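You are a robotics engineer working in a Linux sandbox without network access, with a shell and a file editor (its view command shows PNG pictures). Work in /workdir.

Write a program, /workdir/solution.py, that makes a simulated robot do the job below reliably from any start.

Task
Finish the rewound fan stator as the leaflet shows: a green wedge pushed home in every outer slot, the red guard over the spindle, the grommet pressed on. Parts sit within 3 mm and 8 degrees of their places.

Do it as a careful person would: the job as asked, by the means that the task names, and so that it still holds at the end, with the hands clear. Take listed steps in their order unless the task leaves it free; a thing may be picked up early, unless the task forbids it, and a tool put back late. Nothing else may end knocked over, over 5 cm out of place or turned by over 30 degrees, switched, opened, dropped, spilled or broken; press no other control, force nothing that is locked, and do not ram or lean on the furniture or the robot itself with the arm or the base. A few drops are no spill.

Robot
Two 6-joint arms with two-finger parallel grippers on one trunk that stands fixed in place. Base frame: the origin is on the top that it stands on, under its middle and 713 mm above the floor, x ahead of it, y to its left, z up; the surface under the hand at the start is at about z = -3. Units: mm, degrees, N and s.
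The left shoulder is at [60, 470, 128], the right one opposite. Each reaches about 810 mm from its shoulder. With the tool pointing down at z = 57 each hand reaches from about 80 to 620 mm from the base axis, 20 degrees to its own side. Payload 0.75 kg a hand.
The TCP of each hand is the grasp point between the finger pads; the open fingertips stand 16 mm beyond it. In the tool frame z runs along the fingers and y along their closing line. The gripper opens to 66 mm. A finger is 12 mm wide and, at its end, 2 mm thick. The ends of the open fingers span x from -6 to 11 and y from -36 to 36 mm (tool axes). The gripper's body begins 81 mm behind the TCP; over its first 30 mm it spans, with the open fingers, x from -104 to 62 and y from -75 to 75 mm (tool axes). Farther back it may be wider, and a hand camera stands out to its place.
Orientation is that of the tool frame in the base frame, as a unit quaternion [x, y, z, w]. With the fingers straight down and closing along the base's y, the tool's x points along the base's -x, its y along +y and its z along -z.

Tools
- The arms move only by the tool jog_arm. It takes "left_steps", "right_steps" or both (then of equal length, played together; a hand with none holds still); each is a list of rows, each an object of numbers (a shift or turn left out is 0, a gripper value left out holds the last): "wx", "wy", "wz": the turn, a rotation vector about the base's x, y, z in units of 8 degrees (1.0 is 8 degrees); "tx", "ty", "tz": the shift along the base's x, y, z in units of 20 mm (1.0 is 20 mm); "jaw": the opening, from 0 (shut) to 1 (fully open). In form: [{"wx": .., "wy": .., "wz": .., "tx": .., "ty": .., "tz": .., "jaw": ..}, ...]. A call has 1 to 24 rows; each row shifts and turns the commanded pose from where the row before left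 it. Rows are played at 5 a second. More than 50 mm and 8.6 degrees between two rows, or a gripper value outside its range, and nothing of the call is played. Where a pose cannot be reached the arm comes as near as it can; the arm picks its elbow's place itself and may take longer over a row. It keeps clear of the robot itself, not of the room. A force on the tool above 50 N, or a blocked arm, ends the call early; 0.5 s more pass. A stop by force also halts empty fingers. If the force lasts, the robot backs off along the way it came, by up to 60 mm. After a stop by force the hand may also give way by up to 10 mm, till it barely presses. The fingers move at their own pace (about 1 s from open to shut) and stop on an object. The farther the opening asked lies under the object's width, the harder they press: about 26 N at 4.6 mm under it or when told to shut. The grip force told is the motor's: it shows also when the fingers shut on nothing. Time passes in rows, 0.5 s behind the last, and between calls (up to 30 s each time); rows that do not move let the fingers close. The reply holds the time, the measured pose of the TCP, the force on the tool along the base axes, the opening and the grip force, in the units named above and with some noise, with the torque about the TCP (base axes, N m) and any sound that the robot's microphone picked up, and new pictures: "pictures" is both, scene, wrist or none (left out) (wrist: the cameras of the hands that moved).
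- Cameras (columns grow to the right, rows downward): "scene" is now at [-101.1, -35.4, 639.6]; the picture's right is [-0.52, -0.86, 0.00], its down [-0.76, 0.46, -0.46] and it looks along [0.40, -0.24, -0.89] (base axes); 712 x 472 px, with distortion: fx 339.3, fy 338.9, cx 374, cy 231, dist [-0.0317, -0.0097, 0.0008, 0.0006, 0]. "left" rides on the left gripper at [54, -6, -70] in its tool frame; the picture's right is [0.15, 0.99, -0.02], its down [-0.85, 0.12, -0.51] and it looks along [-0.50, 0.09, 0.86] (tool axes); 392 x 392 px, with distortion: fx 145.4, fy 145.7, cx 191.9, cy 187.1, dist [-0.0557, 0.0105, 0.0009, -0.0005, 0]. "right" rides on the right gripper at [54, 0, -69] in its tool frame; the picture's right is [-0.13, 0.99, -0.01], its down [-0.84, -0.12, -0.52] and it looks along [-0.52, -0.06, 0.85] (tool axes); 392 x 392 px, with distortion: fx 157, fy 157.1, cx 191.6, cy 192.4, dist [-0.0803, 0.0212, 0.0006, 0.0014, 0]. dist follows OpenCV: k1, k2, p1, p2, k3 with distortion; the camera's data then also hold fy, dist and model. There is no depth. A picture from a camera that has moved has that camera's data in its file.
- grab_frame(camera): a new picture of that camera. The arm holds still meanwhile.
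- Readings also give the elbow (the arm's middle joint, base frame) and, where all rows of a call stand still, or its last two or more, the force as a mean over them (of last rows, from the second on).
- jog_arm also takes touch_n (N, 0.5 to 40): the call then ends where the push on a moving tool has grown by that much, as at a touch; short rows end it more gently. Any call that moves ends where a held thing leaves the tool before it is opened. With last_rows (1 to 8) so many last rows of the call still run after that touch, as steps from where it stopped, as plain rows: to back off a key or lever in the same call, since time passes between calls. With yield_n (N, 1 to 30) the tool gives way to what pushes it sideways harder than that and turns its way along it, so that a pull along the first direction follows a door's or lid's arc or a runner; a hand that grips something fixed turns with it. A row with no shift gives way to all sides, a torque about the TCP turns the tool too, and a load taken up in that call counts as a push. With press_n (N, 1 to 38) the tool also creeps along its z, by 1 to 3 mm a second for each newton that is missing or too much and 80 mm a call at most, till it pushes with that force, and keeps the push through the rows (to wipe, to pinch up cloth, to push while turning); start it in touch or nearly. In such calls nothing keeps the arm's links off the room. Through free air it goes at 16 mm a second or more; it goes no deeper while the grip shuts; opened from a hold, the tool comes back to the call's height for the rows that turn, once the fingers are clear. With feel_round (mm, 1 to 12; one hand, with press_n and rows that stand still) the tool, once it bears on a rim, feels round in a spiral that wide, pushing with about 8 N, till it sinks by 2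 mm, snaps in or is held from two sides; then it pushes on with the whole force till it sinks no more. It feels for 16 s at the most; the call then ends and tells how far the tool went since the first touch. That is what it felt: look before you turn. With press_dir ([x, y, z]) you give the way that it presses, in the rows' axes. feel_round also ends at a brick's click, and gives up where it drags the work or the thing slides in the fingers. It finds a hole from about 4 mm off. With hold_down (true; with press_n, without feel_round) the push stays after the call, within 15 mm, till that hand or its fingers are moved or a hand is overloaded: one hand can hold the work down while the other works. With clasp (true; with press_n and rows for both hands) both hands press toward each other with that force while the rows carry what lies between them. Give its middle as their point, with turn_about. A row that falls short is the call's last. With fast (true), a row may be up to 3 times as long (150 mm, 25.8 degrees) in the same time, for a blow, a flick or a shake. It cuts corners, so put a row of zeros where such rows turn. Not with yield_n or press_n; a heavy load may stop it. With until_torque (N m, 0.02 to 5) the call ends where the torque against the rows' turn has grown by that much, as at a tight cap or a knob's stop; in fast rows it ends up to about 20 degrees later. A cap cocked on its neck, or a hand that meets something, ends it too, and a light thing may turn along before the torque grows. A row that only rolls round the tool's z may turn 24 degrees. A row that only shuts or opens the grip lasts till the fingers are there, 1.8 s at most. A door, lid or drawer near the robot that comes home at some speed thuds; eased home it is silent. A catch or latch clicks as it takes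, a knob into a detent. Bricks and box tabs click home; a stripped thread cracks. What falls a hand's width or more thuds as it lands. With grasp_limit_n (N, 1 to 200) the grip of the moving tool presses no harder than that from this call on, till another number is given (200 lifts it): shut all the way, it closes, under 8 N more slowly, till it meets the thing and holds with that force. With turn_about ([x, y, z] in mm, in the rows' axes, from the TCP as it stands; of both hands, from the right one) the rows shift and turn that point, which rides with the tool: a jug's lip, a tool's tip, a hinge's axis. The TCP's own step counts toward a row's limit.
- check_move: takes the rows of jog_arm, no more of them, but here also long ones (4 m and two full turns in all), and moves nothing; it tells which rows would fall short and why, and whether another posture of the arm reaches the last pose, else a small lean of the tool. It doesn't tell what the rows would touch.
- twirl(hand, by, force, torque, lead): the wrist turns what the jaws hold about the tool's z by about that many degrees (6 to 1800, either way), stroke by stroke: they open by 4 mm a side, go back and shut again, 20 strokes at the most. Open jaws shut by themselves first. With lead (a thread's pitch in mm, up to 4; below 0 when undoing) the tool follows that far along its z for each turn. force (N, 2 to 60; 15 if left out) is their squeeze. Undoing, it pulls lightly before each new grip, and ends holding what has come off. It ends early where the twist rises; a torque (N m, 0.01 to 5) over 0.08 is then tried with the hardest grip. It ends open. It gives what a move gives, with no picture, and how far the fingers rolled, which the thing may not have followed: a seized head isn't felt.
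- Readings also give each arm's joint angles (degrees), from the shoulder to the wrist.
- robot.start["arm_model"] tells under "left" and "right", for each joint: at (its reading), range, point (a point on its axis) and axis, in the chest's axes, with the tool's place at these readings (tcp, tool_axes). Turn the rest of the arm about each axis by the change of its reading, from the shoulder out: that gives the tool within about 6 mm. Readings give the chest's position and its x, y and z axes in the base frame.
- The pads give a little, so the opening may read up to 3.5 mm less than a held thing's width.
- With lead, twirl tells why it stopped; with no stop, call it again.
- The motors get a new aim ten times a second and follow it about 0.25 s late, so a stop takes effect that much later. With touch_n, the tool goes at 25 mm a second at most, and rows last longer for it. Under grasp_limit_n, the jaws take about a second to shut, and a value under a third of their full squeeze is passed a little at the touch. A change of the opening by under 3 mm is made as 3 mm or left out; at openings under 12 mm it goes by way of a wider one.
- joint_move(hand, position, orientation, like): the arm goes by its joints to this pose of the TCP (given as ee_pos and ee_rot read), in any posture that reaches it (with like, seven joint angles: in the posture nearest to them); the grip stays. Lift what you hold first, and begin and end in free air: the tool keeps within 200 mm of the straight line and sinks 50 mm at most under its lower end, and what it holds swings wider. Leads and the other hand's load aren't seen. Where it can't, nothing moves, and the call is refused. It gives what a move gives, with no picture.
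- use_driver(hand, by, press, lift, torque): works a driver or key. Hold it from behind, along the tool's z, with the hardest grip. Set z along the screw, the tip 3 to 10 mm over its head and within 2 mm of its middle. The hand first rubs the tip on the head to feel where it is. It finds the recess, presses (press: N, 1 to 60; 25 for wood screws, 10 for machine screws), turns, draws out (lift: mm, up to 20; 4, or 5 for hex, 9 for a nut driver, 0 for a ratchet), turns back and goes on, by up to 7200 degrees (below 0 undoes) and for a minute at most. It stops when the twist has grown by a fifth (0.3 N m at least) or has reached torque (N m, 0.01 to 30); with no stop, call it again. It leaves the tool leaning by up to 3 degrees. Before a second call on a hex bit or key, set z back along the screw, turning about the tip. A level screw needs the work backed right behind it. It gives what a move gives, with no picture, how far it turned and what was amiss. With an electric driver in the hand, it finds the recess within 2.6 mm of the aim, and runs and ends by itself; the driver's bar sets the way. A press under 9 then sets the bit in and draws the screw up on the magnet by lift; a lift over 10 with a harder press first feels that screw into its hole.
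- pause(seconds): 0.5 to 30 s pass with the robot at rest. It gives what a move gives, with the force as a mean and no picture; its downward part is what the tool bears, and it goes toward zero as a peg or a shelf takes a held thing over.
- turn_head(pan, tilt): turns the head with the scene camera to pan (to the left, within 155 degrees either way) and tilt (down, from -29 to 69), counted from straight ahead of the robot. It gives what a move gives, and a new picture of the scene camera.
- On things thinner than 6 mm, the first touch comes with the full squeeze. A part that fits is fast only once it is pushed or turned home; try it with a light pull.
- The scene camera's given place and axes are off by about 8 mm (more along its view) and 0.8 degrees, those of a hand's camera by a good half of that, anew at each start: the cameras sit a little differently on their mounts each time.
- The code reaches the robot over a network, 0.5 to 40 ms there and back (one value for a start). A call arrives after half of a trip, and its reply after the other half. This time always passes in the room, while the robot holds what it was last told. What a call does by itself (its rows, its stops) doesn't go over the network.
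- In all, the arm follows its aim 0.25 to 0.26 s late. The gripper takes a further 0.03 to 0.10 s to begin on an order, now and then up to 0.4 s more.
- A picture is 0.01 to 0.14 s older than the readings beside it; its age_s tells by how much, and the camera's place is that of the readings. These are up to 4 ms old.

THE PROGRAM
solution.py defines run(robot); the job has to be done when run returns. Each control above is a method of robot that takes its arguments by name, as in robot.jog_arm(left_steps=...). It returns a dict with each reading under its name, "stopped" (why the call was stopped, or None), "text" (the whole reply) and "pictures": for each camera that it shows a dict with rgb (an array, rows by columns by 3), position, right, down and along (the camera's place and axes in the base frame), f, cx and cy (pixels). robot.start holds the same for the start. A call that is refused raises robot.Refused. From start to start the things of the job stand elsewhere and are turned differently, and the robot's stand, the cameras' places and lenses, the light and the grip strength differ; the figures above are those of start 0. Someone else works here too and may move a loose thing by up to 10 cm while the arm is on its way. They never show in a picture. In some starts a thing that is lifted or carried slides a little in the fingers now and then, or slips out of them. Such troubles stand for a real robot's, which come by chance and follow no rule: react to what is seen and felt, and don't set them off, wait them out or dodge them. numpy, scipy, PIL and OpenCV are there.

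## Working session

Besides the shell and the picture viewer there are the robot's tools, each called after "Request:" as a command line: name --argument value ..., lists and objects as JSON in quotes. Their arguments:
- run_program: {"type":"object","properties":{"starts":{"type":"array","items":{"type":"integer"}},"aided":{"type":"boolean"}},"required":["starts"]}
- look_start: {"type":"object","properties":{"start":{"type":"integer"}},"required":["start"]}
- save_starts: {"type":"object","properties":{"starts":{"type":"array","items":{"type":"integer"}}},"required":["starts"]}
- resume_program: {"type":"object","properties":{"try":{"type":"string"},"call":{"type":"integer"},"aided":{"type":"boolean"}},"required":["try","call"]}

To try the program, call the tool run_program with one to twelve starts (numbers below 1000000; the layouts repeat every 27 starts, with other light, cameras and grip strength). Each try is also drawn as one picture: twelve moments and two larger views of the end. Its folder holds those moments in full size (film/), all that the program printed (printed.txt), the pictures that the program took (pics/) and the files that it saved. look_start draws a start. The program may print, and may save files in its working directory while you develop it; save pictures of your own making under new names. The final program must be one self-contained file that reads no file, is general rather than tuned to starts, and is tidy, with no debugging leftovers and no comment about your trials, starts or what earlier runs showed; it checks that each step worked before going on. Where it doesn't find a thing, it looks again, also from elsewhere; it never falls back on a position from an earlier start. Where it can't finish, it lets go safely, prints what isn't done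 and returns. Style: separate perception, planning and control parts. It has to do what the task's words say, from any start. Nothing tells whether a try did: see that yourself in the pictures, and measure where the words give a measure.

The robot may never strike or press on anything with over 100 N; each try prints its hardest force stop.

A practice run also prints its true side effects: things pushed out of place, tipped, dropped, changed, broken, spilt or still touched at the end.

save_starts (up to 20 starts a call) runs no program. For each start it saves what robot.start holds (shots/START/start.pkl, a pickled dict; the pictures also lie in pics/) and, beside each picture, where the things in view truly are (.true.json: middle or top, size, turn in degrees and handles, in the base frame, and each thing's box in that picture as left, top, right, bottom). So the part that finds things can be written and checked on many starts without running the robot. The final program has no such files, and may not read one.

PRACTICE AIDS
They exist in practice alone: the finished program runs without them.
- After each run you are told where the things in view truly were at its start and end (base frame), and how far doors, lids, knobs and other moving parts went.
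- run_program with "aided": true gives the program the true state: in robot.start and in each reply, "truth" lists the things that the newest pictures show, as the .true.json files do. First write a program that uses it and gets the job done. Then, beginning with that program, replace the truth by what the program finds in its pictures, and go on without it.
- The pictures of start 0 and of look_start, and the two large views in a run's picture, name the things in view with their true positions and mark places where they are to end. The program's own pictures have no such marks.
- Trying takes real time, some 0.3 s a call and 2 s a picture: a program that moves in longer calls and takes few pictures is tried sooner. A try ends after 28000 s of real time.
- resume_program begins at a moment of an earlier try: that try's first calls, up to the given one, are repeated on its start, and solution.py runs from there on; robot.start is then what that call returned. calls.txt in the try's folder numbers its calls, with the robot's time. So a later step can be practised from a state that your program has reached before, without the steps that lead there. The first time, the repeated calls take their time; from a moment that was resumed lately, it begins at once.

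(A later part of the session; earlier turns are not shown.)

Request:
run_program --starts '[100,101,102,103,104,105,106,107,108,109,110,111]'

```text
start 100: the program ran to its end; ended at 881 s after 413 calls; force stops 0; side effects: none; picture: runs/031_start100/film.png
truly, at the start (base frame, mm): red guard disc middle [306.0, 81.0, 12.0], turned 112.0 degrees; black rubber grommet middle [294.0, -391.0, 11.0], turned -40.0 degrees; green slot wedge middle [268.0, -68.0, 20.0], turned 79.0 degrees; green slot wedge middle [334.0, -27.0, 20.0], turned -121.0 degrees; green slot wedge middle [334.0, -6.0, 20.0], turned 55.0 degrees; green slot wedge middle [263.0, -298.0, 20.0], turned 82.0 degrees; green slot wedge middle [245.0, -314.0, 20.0], turned 78.0 degrees; green slot wedge middle [322.0, -266.0, 20.0], turned 94.0 degrees; green slot wedge middle [307.0, -300.0, 20.0], turned -99.0 degrees; green slot wedge middle [280.0, -326.0, 20.0], turned 88.0 degrees; stator leaflet middle [494.0, -160.0, 121.0], turned -92.0 degrees; rewound fan stator middle [290.0, -157.0, 59.0], turned -92.0 degrees; wedging board middle [290.0, -157.0, 15.0], turned -92.0 degrees; red side cutters middle [703.0, -136.0, 4.0], turned 43.0 degrees
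truly, at the end (base frame, mm): red guard disc middle [290.0, -158.0, 61.0], turned 98.0 degrees; black rubber grommet middle [290.0, -158.0, 105.0], turned 6.0 degrees; green slot wedge middle [334.0, -116.0, 50.0], turned 44.0 degrees; green slot wedge middle [231.0, -172.0, 49.0], turned -167.0 degrees; green slot wedge middle [272.0, -216.0, 50.0], turned 73.0 degrees; green slot wedge middle [308.0, -100.0, 50.0], turned 73.0 degrees; green slot wedge middle [276.0, -99.0, 49.0], turned -77.0 degrees; green slot wedge middle [246.0, -199.0, 49.0], turned 43.0 degrees; green slot wedge middle [349.0, -144.0, 49.0], turned -167.0 degrees; green slot wedge middle [249.0, -114.0, 49.0], turned 133.0 degrees; green slot wedge middle [331.0, -202.0, 49.0], turned 133.0 degrees; green slot wedge middle [348.0, -175.0, 50.0], turned 163.0 degrees; green slot wedge middle [232.0, -140.0, 50.0], turned -17.0 degrees; green slot wedge middle [304.0, -217.0, 50.0], turned 103.0 degrees; rewound fan stator middle [290.0, -158.0, 59.0], turned -92.0 degrees; wedging board middle [290.0, -158.0, 15.0], turned -92.0 degrees
The wedges, guard and grommet are all home.

start 101: the program ran to its end; ended at 970 s after 474 calls; force stops 0; side effects: none; picture: runs/031_start101/film.png
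truly, at the start (base frame, mm): red guard disc middle [229.0, 98.0, 15.0], turned -157.0 degrees; black rubber grommet middle [319.0, -367.0, 14.0], turned -135.0 degrees; green slot wedge middle [272.0, -53.0, 23.0], turned -93.0 degrees; green slot wedge middle [255.0, -6.0, 23.0], turned -86.0 degrees; green slot wedge middle [270.0, 21.0, 23.0], turned 134.0 degrees; green slot wedge middle [299.0, -36.0, 23.0], turned -91.0 degrees; green slot wedge middle [297.0, -3.0, 23.0], turned -80.0 degrees; green slot wedge middle [308.0, 35.0, 23.0], turned 95.0 degrees; green slot wedge middle [246.0, -242.0, 23.0], turned -102.0 degrees; rewound fan stator middle [285.0, -140.0, 61.0], turned -86.0 degrees; wedging board middle [285.0, -140.0, 18.0], turned -86.0 degrees; stator leaflet middle [489.0, -122.0, 131.0], turned -86.0 degrees
truly, at the end (base frame, mm): red guard disc middle [286.0, -140.0, 63.0], turned 174.0 degrees; black rubber grommet middle [286.0, -140.0, 104.0], turned -103.0 degrees; green slot wedge middle [323.0, -96.0, 50.0], turned 50.0 degrees; green slot wedge middle [275.0, -197.0, 51.0], turned -100.0 degrees; green slot wedge middle [296.0, -83.0, 50.0], turned 80.0 degrees; green slot wedge middle [231.0, -160.0, 52.0], turned 20.0 degrees; green slot wedge middle [248.0, -184.0, 51.0], turned 50.0 degrees; green slot wedge middle [266.0, -85.0, 51.0], turned -71.0 degrees; green slot wedge middle [343.0, -150.0, 51.0], turned -10.0 degrees; green slot wedge middle [330.0, -177.0, 50.0], turned -40.0 degrees; green slot wedge middle [305.0, -195.0, 50.0], turned -70.0 degrees; green slot wedge middle [340.0, -120.0, 52.0], turned -160.0 degrees; green slot wedge middle [228.0, -130.0, 51.0], turned 169.0 degrees; green slot wedge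 middle [241.0, -102.0, 50.0], turned -41.0 degrees; rewound fan stator middle [286.0, -140.0, 61.0], turned -85.0 degrees; wedging board middle [285.0, -140.0, 18.0], turned -86.0 degrees
The wedges, guard and grommet are all home.

start 102: the program ran to its end; ended at 861 s after 406 calls; force stops 0; side effects: none; picture: runs/031_start102/film.png
truly, at the start (base frame, mm): red guard disc middle [323.0, 94.0, 7.0], turned 156.0 degrees; black rubber grommet middle [247.0, -376.0, 6.0], turned -175.0 degrees; green slot wedge middle [250.0, -39.0, 15.0], turned -105.0 degrees; green slot wedge middle [255.0, 8.0, 15.0], turned -102.0 degrees; green slot wedge middle [276.0, 54.0, 15.0], turned -102.0 degrees; green slot wedge middle [307.0, -34.0, 15.0], turned 81.0 degrees; green slot wedge middle [296.0, 5.0, 15.0], turned 85.0 degrees; green slot wedge middle [313.0, 40.0, 15.0], turned 82.0 degrees; green slot wedge middle [219.0, -238.0, 15.0], turned -76.0 degrees; green slot wedge middle [231.0, -261.0, 15.0], turned 85.0 degrees; green slot wedge middle [245.0, -297.0, 15.0], turned 73.0 degrees; green slot wedge middle [288.0, -233.0, 15.0], turned 107.0 degrees; green slot wedge middle [257.0, -262.0, 15.0], turned -80.0 degrees; green slot wedge middle [252.0, -282.0, 15.0], turned 92.0 degrees; rewound fan stator middle [263.0, -128.0, 52.0], turned -95.0 degrees; wedging board middle [263.0, -128.0, 10.0], turned -95.0 degrees
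truly, at the end (base frame, mm): red guard disc middle [264.0, -128.0, 54.0], turned 141.0 degrees; black rubber grommet middle [264.0, -128.0, 95.0], turned -147.0 degrees; green slot wedge middle [284.0, -74.0, 43.0], turned 69.0 degrees; green slot wedge middle [219.0, -165.0, 43.0], turned 40.0 degrees; green slot wedge middle [210.0, -108.0, 43.0], turned 159.0 degrees; green slot wedge middle [254.0, -71.0, 43.0], turned 99.0 degrees; green slot wedge middle [243.0, -182.0, 43.0], turned 69.0 degrees; green slot wedge middle [227.0, -84.0, 43.0], turned 129.0 degrees; green slot wedge middle [321.0, -119.0, 42.0], turned 9.0 degrees; green slot wedge middle [207.0, -138.0, 42.0], turned -170.0 degrees; green slot wedge middle [273.0, -185.0, 42.0], turned 99.0 degrees; green slot wedge middle [308.0, -92.0, 42.0], turned -141.0 degrees; green slot wedge middle [318.0, -149.0, 42.0], turned -20.0 degrees; green slot wedge middle [300.0, -173.0, 42.0], turned 130.0 degrees; rewound fan stator middle [264.0, -128.0, 52.0], turned -96.0 degrees; wedging board middle [264.0, -128.0, 10.0], turned -95.0 degrees
The wedges, guard and grommet are all home.

start 103: the program ran to its end; ended at 903 s after 436 calls; force stops 0; side effects: none; picture: runs/031_start103/film.png
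truly, at the start (base frame, mm): red guard disc middle [278.0, 104.0, 13.0], turned 141.0 degrees; black rubber grommet middle [198.0, -383.0, 12.0], turned 173.0 degrees; green slot wedge middle [237.0, 65.0, 21.0], turned 71.0 degrees; green slot wedge middle [287.0, -28.0, 21.0], turned 77.0 degrees; green slot wedge middle [210.0, -217.0, 21.0], turned 83.0 degrees; green slot wedge middle [207.0, -263.0, 21.0], turned 84.0 degrees; green slot wedge middle [187.0, -290.0, 21.0], turned -112.0 degrees; green slot wedge middle [254.0, -212.0, 21.0], turned 102.0 degrees; green slot wedge middle [248.0, -267.0, 21.0], turned -96.0 degrees; green slot wedge middle [230.0, -303.0, 21.0], turned -119.0 degrees; stator leaflet middle [445.0, -147.0, 127.0], turned -96.0 degrees; rewound fan stator middle [242.0, -131.0, 58.0], turned -96.0 degrees; wedging board middle [242.0, -131.0, 15.0], turned -96.0 degrees; work cloth middle [621.0, 55.0, -3.0], its own corners [[383.0, 479.0, -2.0], [348.0, -336.0, -3.0], [829.0, -324.0, -4.0], [896.0, 409.0, -3.0]], 100% lying open
truly, at the end (base frame, mm): red guard disc middle [242.0, -130.0, 60.0], turned 126.0 degrees; black rubber grommet middle [242.0, -131.0, 101.0], turned -156.0 degrees; green slot wedge middle [299.0, -121.0, 49.0], turned 8.0 degrees; green slot wedge middle [185.0, -140.0, 49.0], turned -171.0 degrees; green slot wedge middle [262.0, -77.0, 49.0], turned -111.0 degrees; green slot wedge middle [287.0, -94.0, 49.0], turned -141.0 degrees; green slot wedge middle [188.0, -111.0, 49.0], turned -21.0 degrees; green slot wedge middle [197.0, -168.0, 48.0], turned -141.0 degrees; green slot wedge middle [296.0, -151.0, 48.0], turned 159.0 degrees; green slot wedge middle [205.0, -86.0, 48.0], turned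 128.0 degrees; green slot wedge middle [278.0, -176.0, 48.0], turned -51.0 degrees; green slot wedge middle [221.0, -185.0, 48.0], turned 69.0 degrees; green slot wedge middle [232.0, -74.0, 49.0], turned -81.0 degrees; green slot wedge middle [251.0, -188.0, 48.0], turned -81.0 degrees; rewound fan stator middle [242.0, -131.0, 58.0], turned -96.0 degrees; wedging board middle [242.0, -131.0, 15.0], turned -96.0 degrees
The wedges, guard and grommet are all home.

start 104: the program ran to its end; ended at 941 s after 457 calls; force stops 0; side effects: none; picture: runs/031_start104/film.png
truly, at the start (base frame, mm): red guard disc middle [245.0, 103.0, 15.0], turned 166.0 degrees; black rubber grommet middle [249.0, -337.0, 14.0], turned -116.0 degrees; green slot wedge middle [199.0, -11.0, 23.0], turned 98.0 degrees; green slot wedge middle [209.0, 25.0, 23.0], turned 119.0 degrees; green slot wedge middle [207.0, 53.0, 23.0], turned -69.0 degrees; green slot wedge middle [256.0, 0.0, 23.0], turned 113.0 degrees; green slot wedge middle [237.0, 28.0, 23.0], turned 104.0 degrees; green slot wedge middle [232.0, 62.0, 23.0], turned 98.0 degrees; green slot wedge middle [242.0, -214.0, 23.0], turned -98.0 degrees; green slot wedge middle [214.0, -262.0, 23.0], turned 118.0 degrees; green slot wedge middle [222.0, -290.0, 23.0], turned 92.0 degrees; green slot wedge middle [271.0, -214.0, 23.0], turned -82.0 degrees; green slot wedge middle [276.0, -248.0, 23.0], turned -82.0 degrees; green slot wedge middle [304.0, -277.0, 23.0], turned -71.0 degrees; stator leaflet middle [436.0, -79.0, 127.0], turned -82.0 degrees; rewound fan stator middle [235.0, -113.0, 62.0], turned -82.0 degrees
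truly, at the end (base frame, mm): red guard disc middle [236.0, -112.0, 64.0], turned 167.0 degrees; black rubber grommet middle [236.0, -113.0, 107.0], turned -85.0 degrees; green slot wedge middle [181.0, -136.0, 52.0], turned -156.0 degrees; green slot wedge middle [243.0, -53.0, 52.0], turned 83.0 degrees; green slot wedge middle [212.0, -58.0, 52.0], turned -67.0 degrees; green slot wedge middle [272.0, -65.0, 51.0], turned -127.0 degrees; green slot wedge middle [200.0, -161.0, 52.0], turned -126.0 degrees; green slot wedge middle [229.0, -172.0, 51.0], turned 84.0 degrees; green slot wedge middle [291.0, -89.0, 52.0], turned 24.0 degrees; green slot wedge middle [295.0, -120.0, 52.0], turned 173.0 degrees; green slot wedge middle [259.0, -168.0, 53.0], turned 114.0 degrees; green slot wedge middle [176.0, -106.0, 52.0], turned -7.0 degrees; green slot wedge middle [188.0, -77.0, 52.0], turned -37.0 degrees; green slot wedge middle [284.0, -148.0, 53.0], turned -37.0 degrees; rewound fan stator middle [236.0, -113.0, 62.0], turned -82.0 degrees; wedging board middle [235.0, -113.0, 18.0], turned -82.0 degrees
The wedges, guard and grommet are all home.

start 105: the program ran to its end; ended at 907 s after 441 calls; force stops 0; side effects: none; picture: runs/031_start105/film.png
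truly, at the start (base frame, mm): red guard disc middle [204.0, 120.0, 13.0], turned 129.0 degrees; black rubber grommet middle [228.0, -328.0, 12.0], turned -26.0 degrees; green slot wedge middle [179.0, -37.0, 21.0], turned -61.0 degrees; green slot wedge middle [202.0, -221.0, 21.0], turned -86.0 degrees; green slot wedge middle [155.0, -254.0, 21.0], turned 95.0 degrees; green slot wedge middle [171.0, -303.0, 21.0], turned 77.0 degrees; green slot wedge middle [223.0, -220.0, 21.0], turned -89.0 degrees; green slot wedge middle [200.0, -259.0, 21.0], turned 112.0 degrees; green slot wedge middle [238.0, -290.0, 21.0], turned 103.0 degrees; stator leaflet middle [405.0, -112.0, 127.0], turned -89.0 degrees; rewound fan stator middle [201.0, -120.0, 57.0], turned -89.0 degrees; wedging board middle [201.0, -120.0, 15.0], turned -89.0 degrees; ball bearing middle [677.0, 185.0, 60.0], turned -89.0 degrees
truly, at the end (base frame, mm): red guard disc middle [202.0, -119.0, 59.0], turned 128.0 degrees; black rubber grommet middle [201.0, -119.0, 100.0], turned 4.0 degrees; green slot wedge middle [216.0, -64.0, 49.0], turned -105.0 degrees; green slot wedge middle [147.0, -135.0, 48.0], turned 15.0 degrees; green slot wedge middle [187.0, -174.0, 48.0], turned -104.0 degrees; green slot wedge middle [186.0, -64.0, 48.0], turned 106.0 degrees; green slot wedge middle [161.0, -160.0, 47.0], turned 45.0 degrees; green slot wedge middle [161.0, -79.0, 47.0], turned -45.0 degrees; green slot wedge middle [241.0, -79.0, 48.0], turned 45.0 degrees; green slot wedge middle [256.0, -104.0, 48.0], turned -165.0 degrees; green slot wedge middle [216.0, -174.0, 47.0], turned 106.0 degrees; green slot wedge middle [146.0, -105.0, 47.0], turned -14.0 degrees; green slot wedge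 middle [256.0, -133.0, 47.0], turned 166.0 degrees; green slot wedge middle [242.0, -159.0, 48.0], turned 135.0 degrees; rewound fan stator middle [201.0, -119.0, 57.0], turned -90.0 degrees; wedging board middle [201.0, -119.0, 15.0], turned -89.0 degrees
The wedges, guard and grommet are all home.

start 106: the program ran to its end; ended at 1095 s after 524 calls; force stops 0; side effects: none; picture: runs/031_start106/film.png
truly, at the start (base frame, mm): red guard disc middle [221.0, 120.0, 10.0], turned 45.0 degrees; black rubber grommet middle [200.0, -355.0, 9.0], turned -128.0 degrees; green slot wedge middle [207.0, -13.0, 18.0], turned -98.0 degrees; green slot wedge middle [208.0, 22.0, 18.0], turned 89.0 degrees; green slot wedge middle [251.0, -13.0, 18.0], turned 97.0 degrees; green slot wedge middle [266.0, 34.0, 18.0], turned 104.0 degrees; green slot wedge middle [252.0, 56.0, 18.0], turned -91.0 degrees; green slot wedge middle [180.0, -240.0, 18.0], turned 86.0 degrees; green slot wedge middle [180.0, -261.0, 18.0], turned 89.0 degrees; green slot wedge middle [179.0, -306.0, 18.0], turned -90.0 degrees; green slot wedge middle [265.0, -270.0, 18.0], turned 87.0 degrees; green slot wedge middle [224.0, -312.0, 18.0], turned -89.0 degrees; stator leaflet middle [431.0, -118.0, 116.0], turned -91.0 degrees; rewound fan stator middle [228.0, -120.0, 57.0], turned -91.0 degrees; wedging board middle [228.0, -120.0, 13.0], turned -91.0 degrees; work cloth middle [589.0, 99.0, -7.0], its own corners [[313.0, 500.0, -6.0], [352.0, -315.0, -7.0], [831.0, -259.0, -7.0], [830.0, 478.0, -6.0]], 100% lying open
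truly, at the end (base frame, mm): red guard disc middle [228.0, -121.0, 59.0], turned 30.0 degrees; black rubber grommet middle [228.0, -121.0, 103.0], turned -114.0 degrees; green slot wedge middle [170.0, -104.0, 47.0], turned -17.0 degrees; green slot wedge middle [169.0, -136.0, 47.0], turned -167.0 degrees; green slot wedge middle [184.0, -163.0, 47.0], turned 44.0 degrees; green slot wedge middle [186.0, -77.0, 47.0], turned 133.0 degrees; green slot wedge middle [245.0, -63.0, 48.0], turned 73.0 degrees; green slot wedge middle [210.0, -179.0, 47.0], turned -107.0 degrees; green slot wedge middle [272.0, -80.0, 47.0], turned -137.0 degrees; green slot wedge middle [287.0, -107.0, 47.0], turned -167.0 degrees; green slot wedge middle [270.0, -166.0, 47.0], turned -46.0 degrees; green slot wedge middle [214.0, -62.0, 47.0], turned 103.0 degrees; green slot wedge middle [286.0, -139.0, 48.0], turned 164.0 degrees; green slot wedge middle [242.0, -180.0, 47.0], turned -77.0 degrees; rewound fan stator middle [228.0, -121.0, 57.0], turned -92.0 degrees; wedging board middle [228.0, -121.0, 13.0], turned -91.0 degrees
Setback: the grommet is no longer where it lay. Looking again.
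The wedges, guard and grommet are all home.

start 107: the program ran to its end; ended at 1016 s after 483 calls; force stops 0; side effects: none; picture: runs/031_start107/film.png
truly, at the start (base frame, mm): red guard disc middle [233.0, 165.0, 17.0], turned -56.0 degrees; black rubber grommet middle [218.0, -316.0, 16.0], turned -172.0 degrees; green slot wedge middle [207.0, -18.0, 26.0], turned 92.0 degrees; green slot wedge middle [252.0, 76.0, 26.0], turned 69.0 degrees; green slot wedge middle [206.0, -220.0, 26.0], turned 93.0 degrees; green slot wedge middle [207.0, -255.0, 26.0], turned 100.0 degrees; green slot wedge middle [209.0, -291.0, 26.0], turned -89.0 degrees; green slot wedge middle [250.0, -218.0, 26.0], turned -83.0 degrees; green slot wedge middle [251.0, -253.0, 26.0], turned -80.0 degrees; green slot wedge middle [228.0, -289.0, 26.0], turned 63.0 degrees; stator leaflet middle [426.0, -96.0, 125.0], turned -87.0 degrees; rewound fan stator middle [223.0, -111.0, 65.0], turned -87.0 degrees; wedging board middle [223.0, -111.0, 20.0], turned -87.0 degrees; work cloth middle [571.0, 129.0, 0.0], its own corners [[272.0, 513.0, 1.0], [358.0, -298.0, 0.0], [833.0, -214.0, 0.0], [790.0, 521.0, 1.0]], 100% lying open
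truly, at the end (base frame, mm): red guard disc middle [223.0, -110.0, 67.0], turned -72.0 degrees; black rubber grommet middle [223.0, -110.0, 112.0], turned 159.0 degrees; green slot wedge middle [268.0, -152.0, 55.0], turned 137.0 degrees; green slot wedge middle [164.0, -129.0, 55.0], turned 17.0 degrees; green slot wedge middle [181.0, -155.0, 56.0], turned -133.0 degrees; green slot wedge middle [209.0, -170.0, 56.0], turned 77.0 degrees; green slot wedge middle [163.0, -97.0, 55.0], turned -13.0 degrees; green slot wedge middle [283.0, -124.0, 55.0], turned 167.0 degrees; green slot wedge middle [204.0, -51.0, 55.0], turned 107.0 degrees; green slot wedge middle [236.0, -50.0, 55.0], turned 77.0 degrees; green slot wedge middle [282.0, -92.0, 54.0], turned 17.0 degrees; green slot wedge middle [177.0, -68.0, 55.0], turned -43.0 degrees; green slot wedge middle [265.0, -65.0, 54.0], turned 47.0 degrees; green slot wedge middle [241.0, -169.0, 55.0], turned 107.0 degrees; rewound fan stator middle [223.0, -110.0, 65.0], turned -88.0 degrees; wedging board middle [223.0, -110.0, 20.0], turned -87.0 degrees
The wedges, guard and grommet are all home.

start 108: the program ran to its end; ended at 1021 s after 516 calls; force stops 0; side effects: none; picture: runs/031_start108/film.png
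truly, at the start (base frame, mm): red guard disc middle [307.0, 82.0, 14.0], turned -140.0 degrees; black rubber grommet middle [335.0, -384.0, 13.0], turned -68.0 degrees; green slot wedge middle [254.0, -68.0, 23.0], turned -82.0 degrees; green slot wedge middle [297.0, -63.0, 23.0], turned -82.0 degrees; green slot wedge middle [292.0, -29.0, 23.0], turned 96.0 degrees; green slot wedge middle [293.0, 22.0, 23.0], turned 96.0 degrees; green slot wedge middle [267.0, -286.0, 23.0], turned 88.0 degrees; green slot wedge middle [270.0, -307.0, 23.0], turned 120.0 degrees; green slot wedge middle [273.0, -334.0, 23.0], turned 111.0 degrees; green slot wedge middle [300.0, -269.0, 23.0], turned -62.0 degrees; green slot wedge middle [309.0, -324.0, 23.0], turned -88.0 degrees; green slot wedge middle [357.0, -332.0, 23.0], turned -106.0 degrees; rewound fan stator middle [290.0, -169.0, 61.0], turned -82.0 degrees; stator leaflet middle [491.0, -137.0, 125.0], turned -82.0 degrees; wedging board middle [290.0, -169.0, 17.0], turned -82.0 degrees
truly, at the end (base frame, mm): red guard disc middle [289.0, -170.0, 63.0], turned -160.0 degrees; black rubber grommet middle [289.0, -171.0, 106.0], turned -43.0 degrees; green slot wedge middle [231.0, -158.0, 50.0], turned -13.0 degrees; green slot wedge middle [249.0, -215.0, 50.0], turned -132.0 degrees; green slot wedge middle [276.0, -229.0, 50.0], turned 78.0 degrees; green slot wedge middle [245.0, -131.0, 50.0], turned -43.0 degrees; green slot wedge middle [233.0, -189.0, 50.0], turned -163.0 degrees; green slot wedge middle [271.0, -114.0, 50.0], turned 107.0 degrees; green slot wedge middle [329.0, -127.0, 50.0], turned -132.0 degrees; green slot wedge middle [346.0, -153.0, 50.0], turned -162.0 degrees; green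 slot wedge middle [333.0, -211.0, 50.0], turned 139.0 degrees; green slot wedge middle [302.0, -113.0, 50.0], turned -102.0 degrees; green slot wedge middle [347.0, -183.0, 50.0], turned -10.0 degrees; green slot wedge middle [307.0, -227.0, 50.0], turned -70.0 degrees; rewound fan stator middle [289.0, -171.0, 61.0], turned -87.0 degrees; wedging board middle [289.0, -170.0, 17.0], turned -82.0 degrees
The wedges, guard and grommet are all home.

start 109: the program ran to its end; ended at 884 s after 418 calls; force stops 0; side effects: none; picture: runs/031_start109/film.png
truly, at the start (base frame, mm): red guard disc middle [152.0, 83.0, 11.0], turned 162.0 degrees; black rubber grommet middle [229.0, -363.0, 10.0], turned 61.0 degrees; green slot wedge middle [160.0, 2.0, 19.0], turned -85.0 degrees; green slot wedge middle [158.0, 35.0, 19.0], turned -79.0 degrees; green slot wedge middle [220.0, -5.0, 19.0], turned 78.0 degrees; green slot wedge middle [201.0, 6.0, 19.0], turned 95.0 degrees; green slot wedge middle [200.0, 53.0, 19.0], turned -97.0 degrees; green slot wedge middle [182.0, -262.0, 19.0], turned -85.0 degrees; green slot wedge middle [185.0, -294.0, 19.0], turned 95.0 degrees; green slot wedge middle [234.0, -222.0, 19.0], turned 111.0 degrees; green slot wedge middle [204.0, -265.0, 19.0], turned 89.0 degrees; green slot wedge middle [248.0, -279.0, 19.0], turned 85.0 degrees; stator leaflet middle [395.0, -106.0, 126.0], turned -85.0 degrees; rewound fan stator middle [192.0, -128.0, 56.0], turned -85.0 degrees; wedging board middle [192.0, -128.0, 14.0], turned -85.0 degrees
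truly, at the end (base frame, mm): red guard disc middle [192.0, -128.0, 58.0], turned 147.0 degrees; black rubber grommet middle [192.0, -128.0, 99.0], turned 92.0 degrees; green slot wedge middle [183.0, -184.0, 47.0], turned 81.0 degrees; green slot wedge middle [136.0, -119.0, 46.0], turned -10.0 degrees; green slot wedge middle [156.0, -172.0, 47.0], turned 51.0 degrees; green slot wedge middle [228.0, -84.0, 46.0], turned -129.0 degrees; green slot wedge middle [139.0, -148.0, 47.0], turned -160.0 degrees; green slot wedge middle [201.0, -72.0, 47.0], turned -100.0 degrees; green slot wedge middle [248.0, -138.0, 46.0], turned 171.0 degrees; green slot wedge middle [148.0, -92.0, 46.0], turned -40.0 degrees; green slot wedge middle [172.0, -75.0, 47.0], turned 111.0 degrees; green slot wedge middle [245.0, -108.0, 47.0], turned -159.0 degrees; green slot wedge middle [236.0, -164.0, 46.0], turned 141.0 degrees; green slot wedge middle [212.0, -181.0, 46.0], turned 111.0 degrees; rewound fan stator middle [192.0, -128.0, 56.0], turned -85.0 degrees; wedging board middle [192.0, -128.0, 14.0], turned -85.0 degrees
truly, parts that move: red side cutters handle turns from 0 (shut) to 38 (open) degrees: -0 at the start, -0 to -0 on the way, -0 at the end
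The wedges, guard and grommet are all home.

start 110: the program ran to its end; ended at 1028 s after 494 calls; force stops 0; side effects: none; picture: runs/031_start110/film.png
truly, at the start (base frame, mm): red guard disc middle [291.0, 150.0, 12.0], turned -152.0 degrees; black rubber grommet middle [332.0, -332.0, 11.0], turned -81.0 degrees; green slot wedge middle [265.0, -15.0, 20.0], turned 99.0 degrees; green slot wedge middle [260.0, 18.0, 20.0], turned 105.0 degrees; green slot wedge middle [249.0, 67.0, 20.0], turned -56.0 degrees; green slot wedge middle [307.0, -24.0, 20.0], turned -116.0 degrees; green slot wedge middle [301.0, 25.0, 20.0], turned 99.0 degrees; green slot wedge middle [299.0, 76.0, 20.0], turned 96.0 degrees; green slot wedge middle [286.0, -235.0, 20.0], turned 116.0 degrees; green slot wedge middle [324.0, -243.0, 20.0], turned -89.0 degrees; green slot wedge middle [322.0, -274.0, 20.0], turned -48.0 degrees; green slot wedge middle [339.0, -211.0, 20.0], turned 99.0 degrees; green slot wedge middle [344.0, -244.0, 20.0], turned -73.0 degrees; green slot wedge middle [355.0, -289.0, 20.0], turned -88.0 degrees; rewound fan stator middle [302.0, -113.0, 58.0], turned -81.0 degrees; stator leaflet middle [503.0, -76.0, 128.0], turned -81.0 degrees
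truly, at the end (base frame, mm): red guard disc middle [303.0, -112.0, 60.0], turned -164.0 degrees; black rubber grommet middle [303.0, -112.0, 102.0], turned -48.0 degrees; green slot wedge middle [244.0, -110.0, 48.0], turned 177.0 degrees; green slot wedge middle [272.0, -162.0, 48.0], turned 57.0 degrees; green slot wedge middle [304.0, -54.0, 48.0], turned 88.0 degrees; green slot wedge middle [334.0, -63.0, 48.0], turned -122.0 degrees; green slot wedge middle [251.0, -140.0, 48.0], turned -154.0 degrees; green slot wedge middle [300.0, -170.0, 48.0], turned -92.0 degrees; green slot wedge middle [354.0, -85.0, 48.0], turned -152.0 degrees; green slot wedge middle [361.0, -115.0, 48.0], turned -2.0 degrees; green slot wedge middle [352.0, -143.0, 48.0], turned -33.0 degrees; green slot wedge middle [253.0, -82.0, 48.0], turned 147.0 degrees; green slot wedge middle [275.0, -61.0, 48.0], turned -63.0 degrees; green slot wedge middle [330.0, -164.0, 49.0], turned -62.0 degrees; rewound fan stator middle [303.0, -112.0, 58.0], turned -77.0 degrees; wedging board middle [302.0, -113.0, 15.0], turned -81.0 degrees
The wedges, guard and grommet are all home.

start 111: the program ran to its end; ended at 873 s after 416 calls; force stops 0; side effects: none; picture: runs/031_start111/film.png
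truly, at the start (base frame, mm): red guard disc middle [294.0, 17.0, 12.0], turned 68.0 degrees; black rubber grommet middle [284.0, -436.0, 11.0], turned 80.0 degrees; green slot wedge middle [249.0, -31.0, 20.0], turned 122.0 degrees; green slot wedge middle [298.0, -35.0, 20.0], turned -84.0 degrees; green slot wedge middle [242.0, -310.0, 20.0], turned 108.0 degrees; green slot wedge middle [230.0, -360.0, 20.0], turned 106.0 degrees; green slot wedge middle [227.0, -412.0, 20.0], turned 61.0 degrees; green slot wedge middle [273.0, -324.0, 20.0], turned -65.0 degrees; green slot wedge middle [279.0, -357.0, 20.0], turned 103.0 degrees; green slot wedge middle [313.0, -395.0, 20.0], turned 74.0 degrees; rewound fan stator middle [270.0, -227.0, 58.0], turned -90.0 degrees; stator leaflet middle [474.0, -221.0, 121.0], turned -90.0 degrees; wedging board middle [270.0, -227.0, 15.0], turned -90.0 degrees
truly, at the end (base frame, mm): red guard disc middle [270.0, -227.0, 60.0], turned 67.0 degrees; black rubber grommet middle [270.0, -227.0, 102.0], turned 139.0 degrees; green slot wedge middle [255.0, -170.0, 49.0], turned 104.0 degrees; green slot wedge middle [254.0, -284.0, 48.0], turned -106.0 degrees; green slot wedge middle [213.0, -211.0, 48.0], turned 164.0 degrees; green slot wedge middle [213.0, -242.0, 48.0], turned -166.0 degrees; green slot wedge middle [228.0, -268.0, 48.0], turned -136.0 degrees; green slot wedge middle [229.0, -185.0, 49.0], turned -46.0 degrees; green slot wedge middle [286.0, -171.0, 48.0], turned -106.0 degrees; green slot wedge middle [326.0, -244.0, 49.0], turned 164.0 degrees; green slot wedge middle [284.0, -284.0, 48.0], turned 105.0 degrees; green slot wedge middle [312.0, -186.0, 49.0], turned 44.0 degrees; green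 slot wedge middle [327.0, -213.0, 48.0], turned -166.0 degrees; green slot wedge middle [311.0, -270.0, 48.0], turned 134.0 degrees; rewound fan stator middle [270.0, -227.0, 58.0], turned -91.0 degrees; wedging board middle [270.0, -227.0, 15.0], turned -90.0 degrees
The wedges, guard and grommet are all home.
```

```bash
cd /workdir && md5sum solution.py runs/031_start111/solution.py; ls runs/031_start106; ls runs/031_start106/pics | tail -50 | tr '\n' ' '; echo; grep -lE "thud|crack" runs/031_*/calls.txt; tail -3 runs/031_start106/calls.txt; python - <<'EOF'
import glob,cv2,numpy as np
ims=[]
for s in range(100,112):
    f=sorted(glob.glob(f'/workdir/runs/031_start{s}/pics/*right*.png'))[-1]
    im=cv2.imread(f)[20:210,95:285]
    im=cv2.resize(im,None,fx=1.7,fy=1.7,interpolation=cv2.INTER_CUBIC)
    cv2.putText(im,f'{s} '+f.split('/')[-1][:4],(4,18),0,0.55,(0,255,255),2); ims.append(im)
cv2.imwrite('/workdir/dev/ends_031.png',np.vstack([np.hstack(ims[i:i+4]) for i in (0,4,8)]))
EOF
```

```text
9b8adc4a3fbb1de72638df6a8ac4e22a  solution.py
9b8adc4a3fbb1de72638df6a8ac4e22a  runs/031_start111/solution.py
calls.txt
film
film.png
pics
printed.txt
solution.py
503_right.json 503_right.png 504_right.json 504_right.png 505_right.json 505_right.png 506_right.json 506_right.png 507_right.json 507_right.png 508_right.json 508_right.png 510_right.json 510_right.png 512_right.json 512_right.png 513_right.json 513_right.png 514_right.json 514_right.png 516_right.json 516_right.png 518_right.json 518_right.png 522_right.json 522_right.png 525_right.json 525_right.png 553_right.json 553_right.png 554_right.json 554_right.png 555_right.json 555_right.png 556_right.json 556_right.png 557_right.json 557_right.png 574_right.json 574_right.png 575_right.json 575_right.png 576_right.json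 576_right.png 577_right.json 577_right.png 578_right.json 578_right.png 579_right.json 579_right.png 
522 1088.9 s jog_arm
523 1091.7 s jog_arm
524 1094.8 s jog_arm
```

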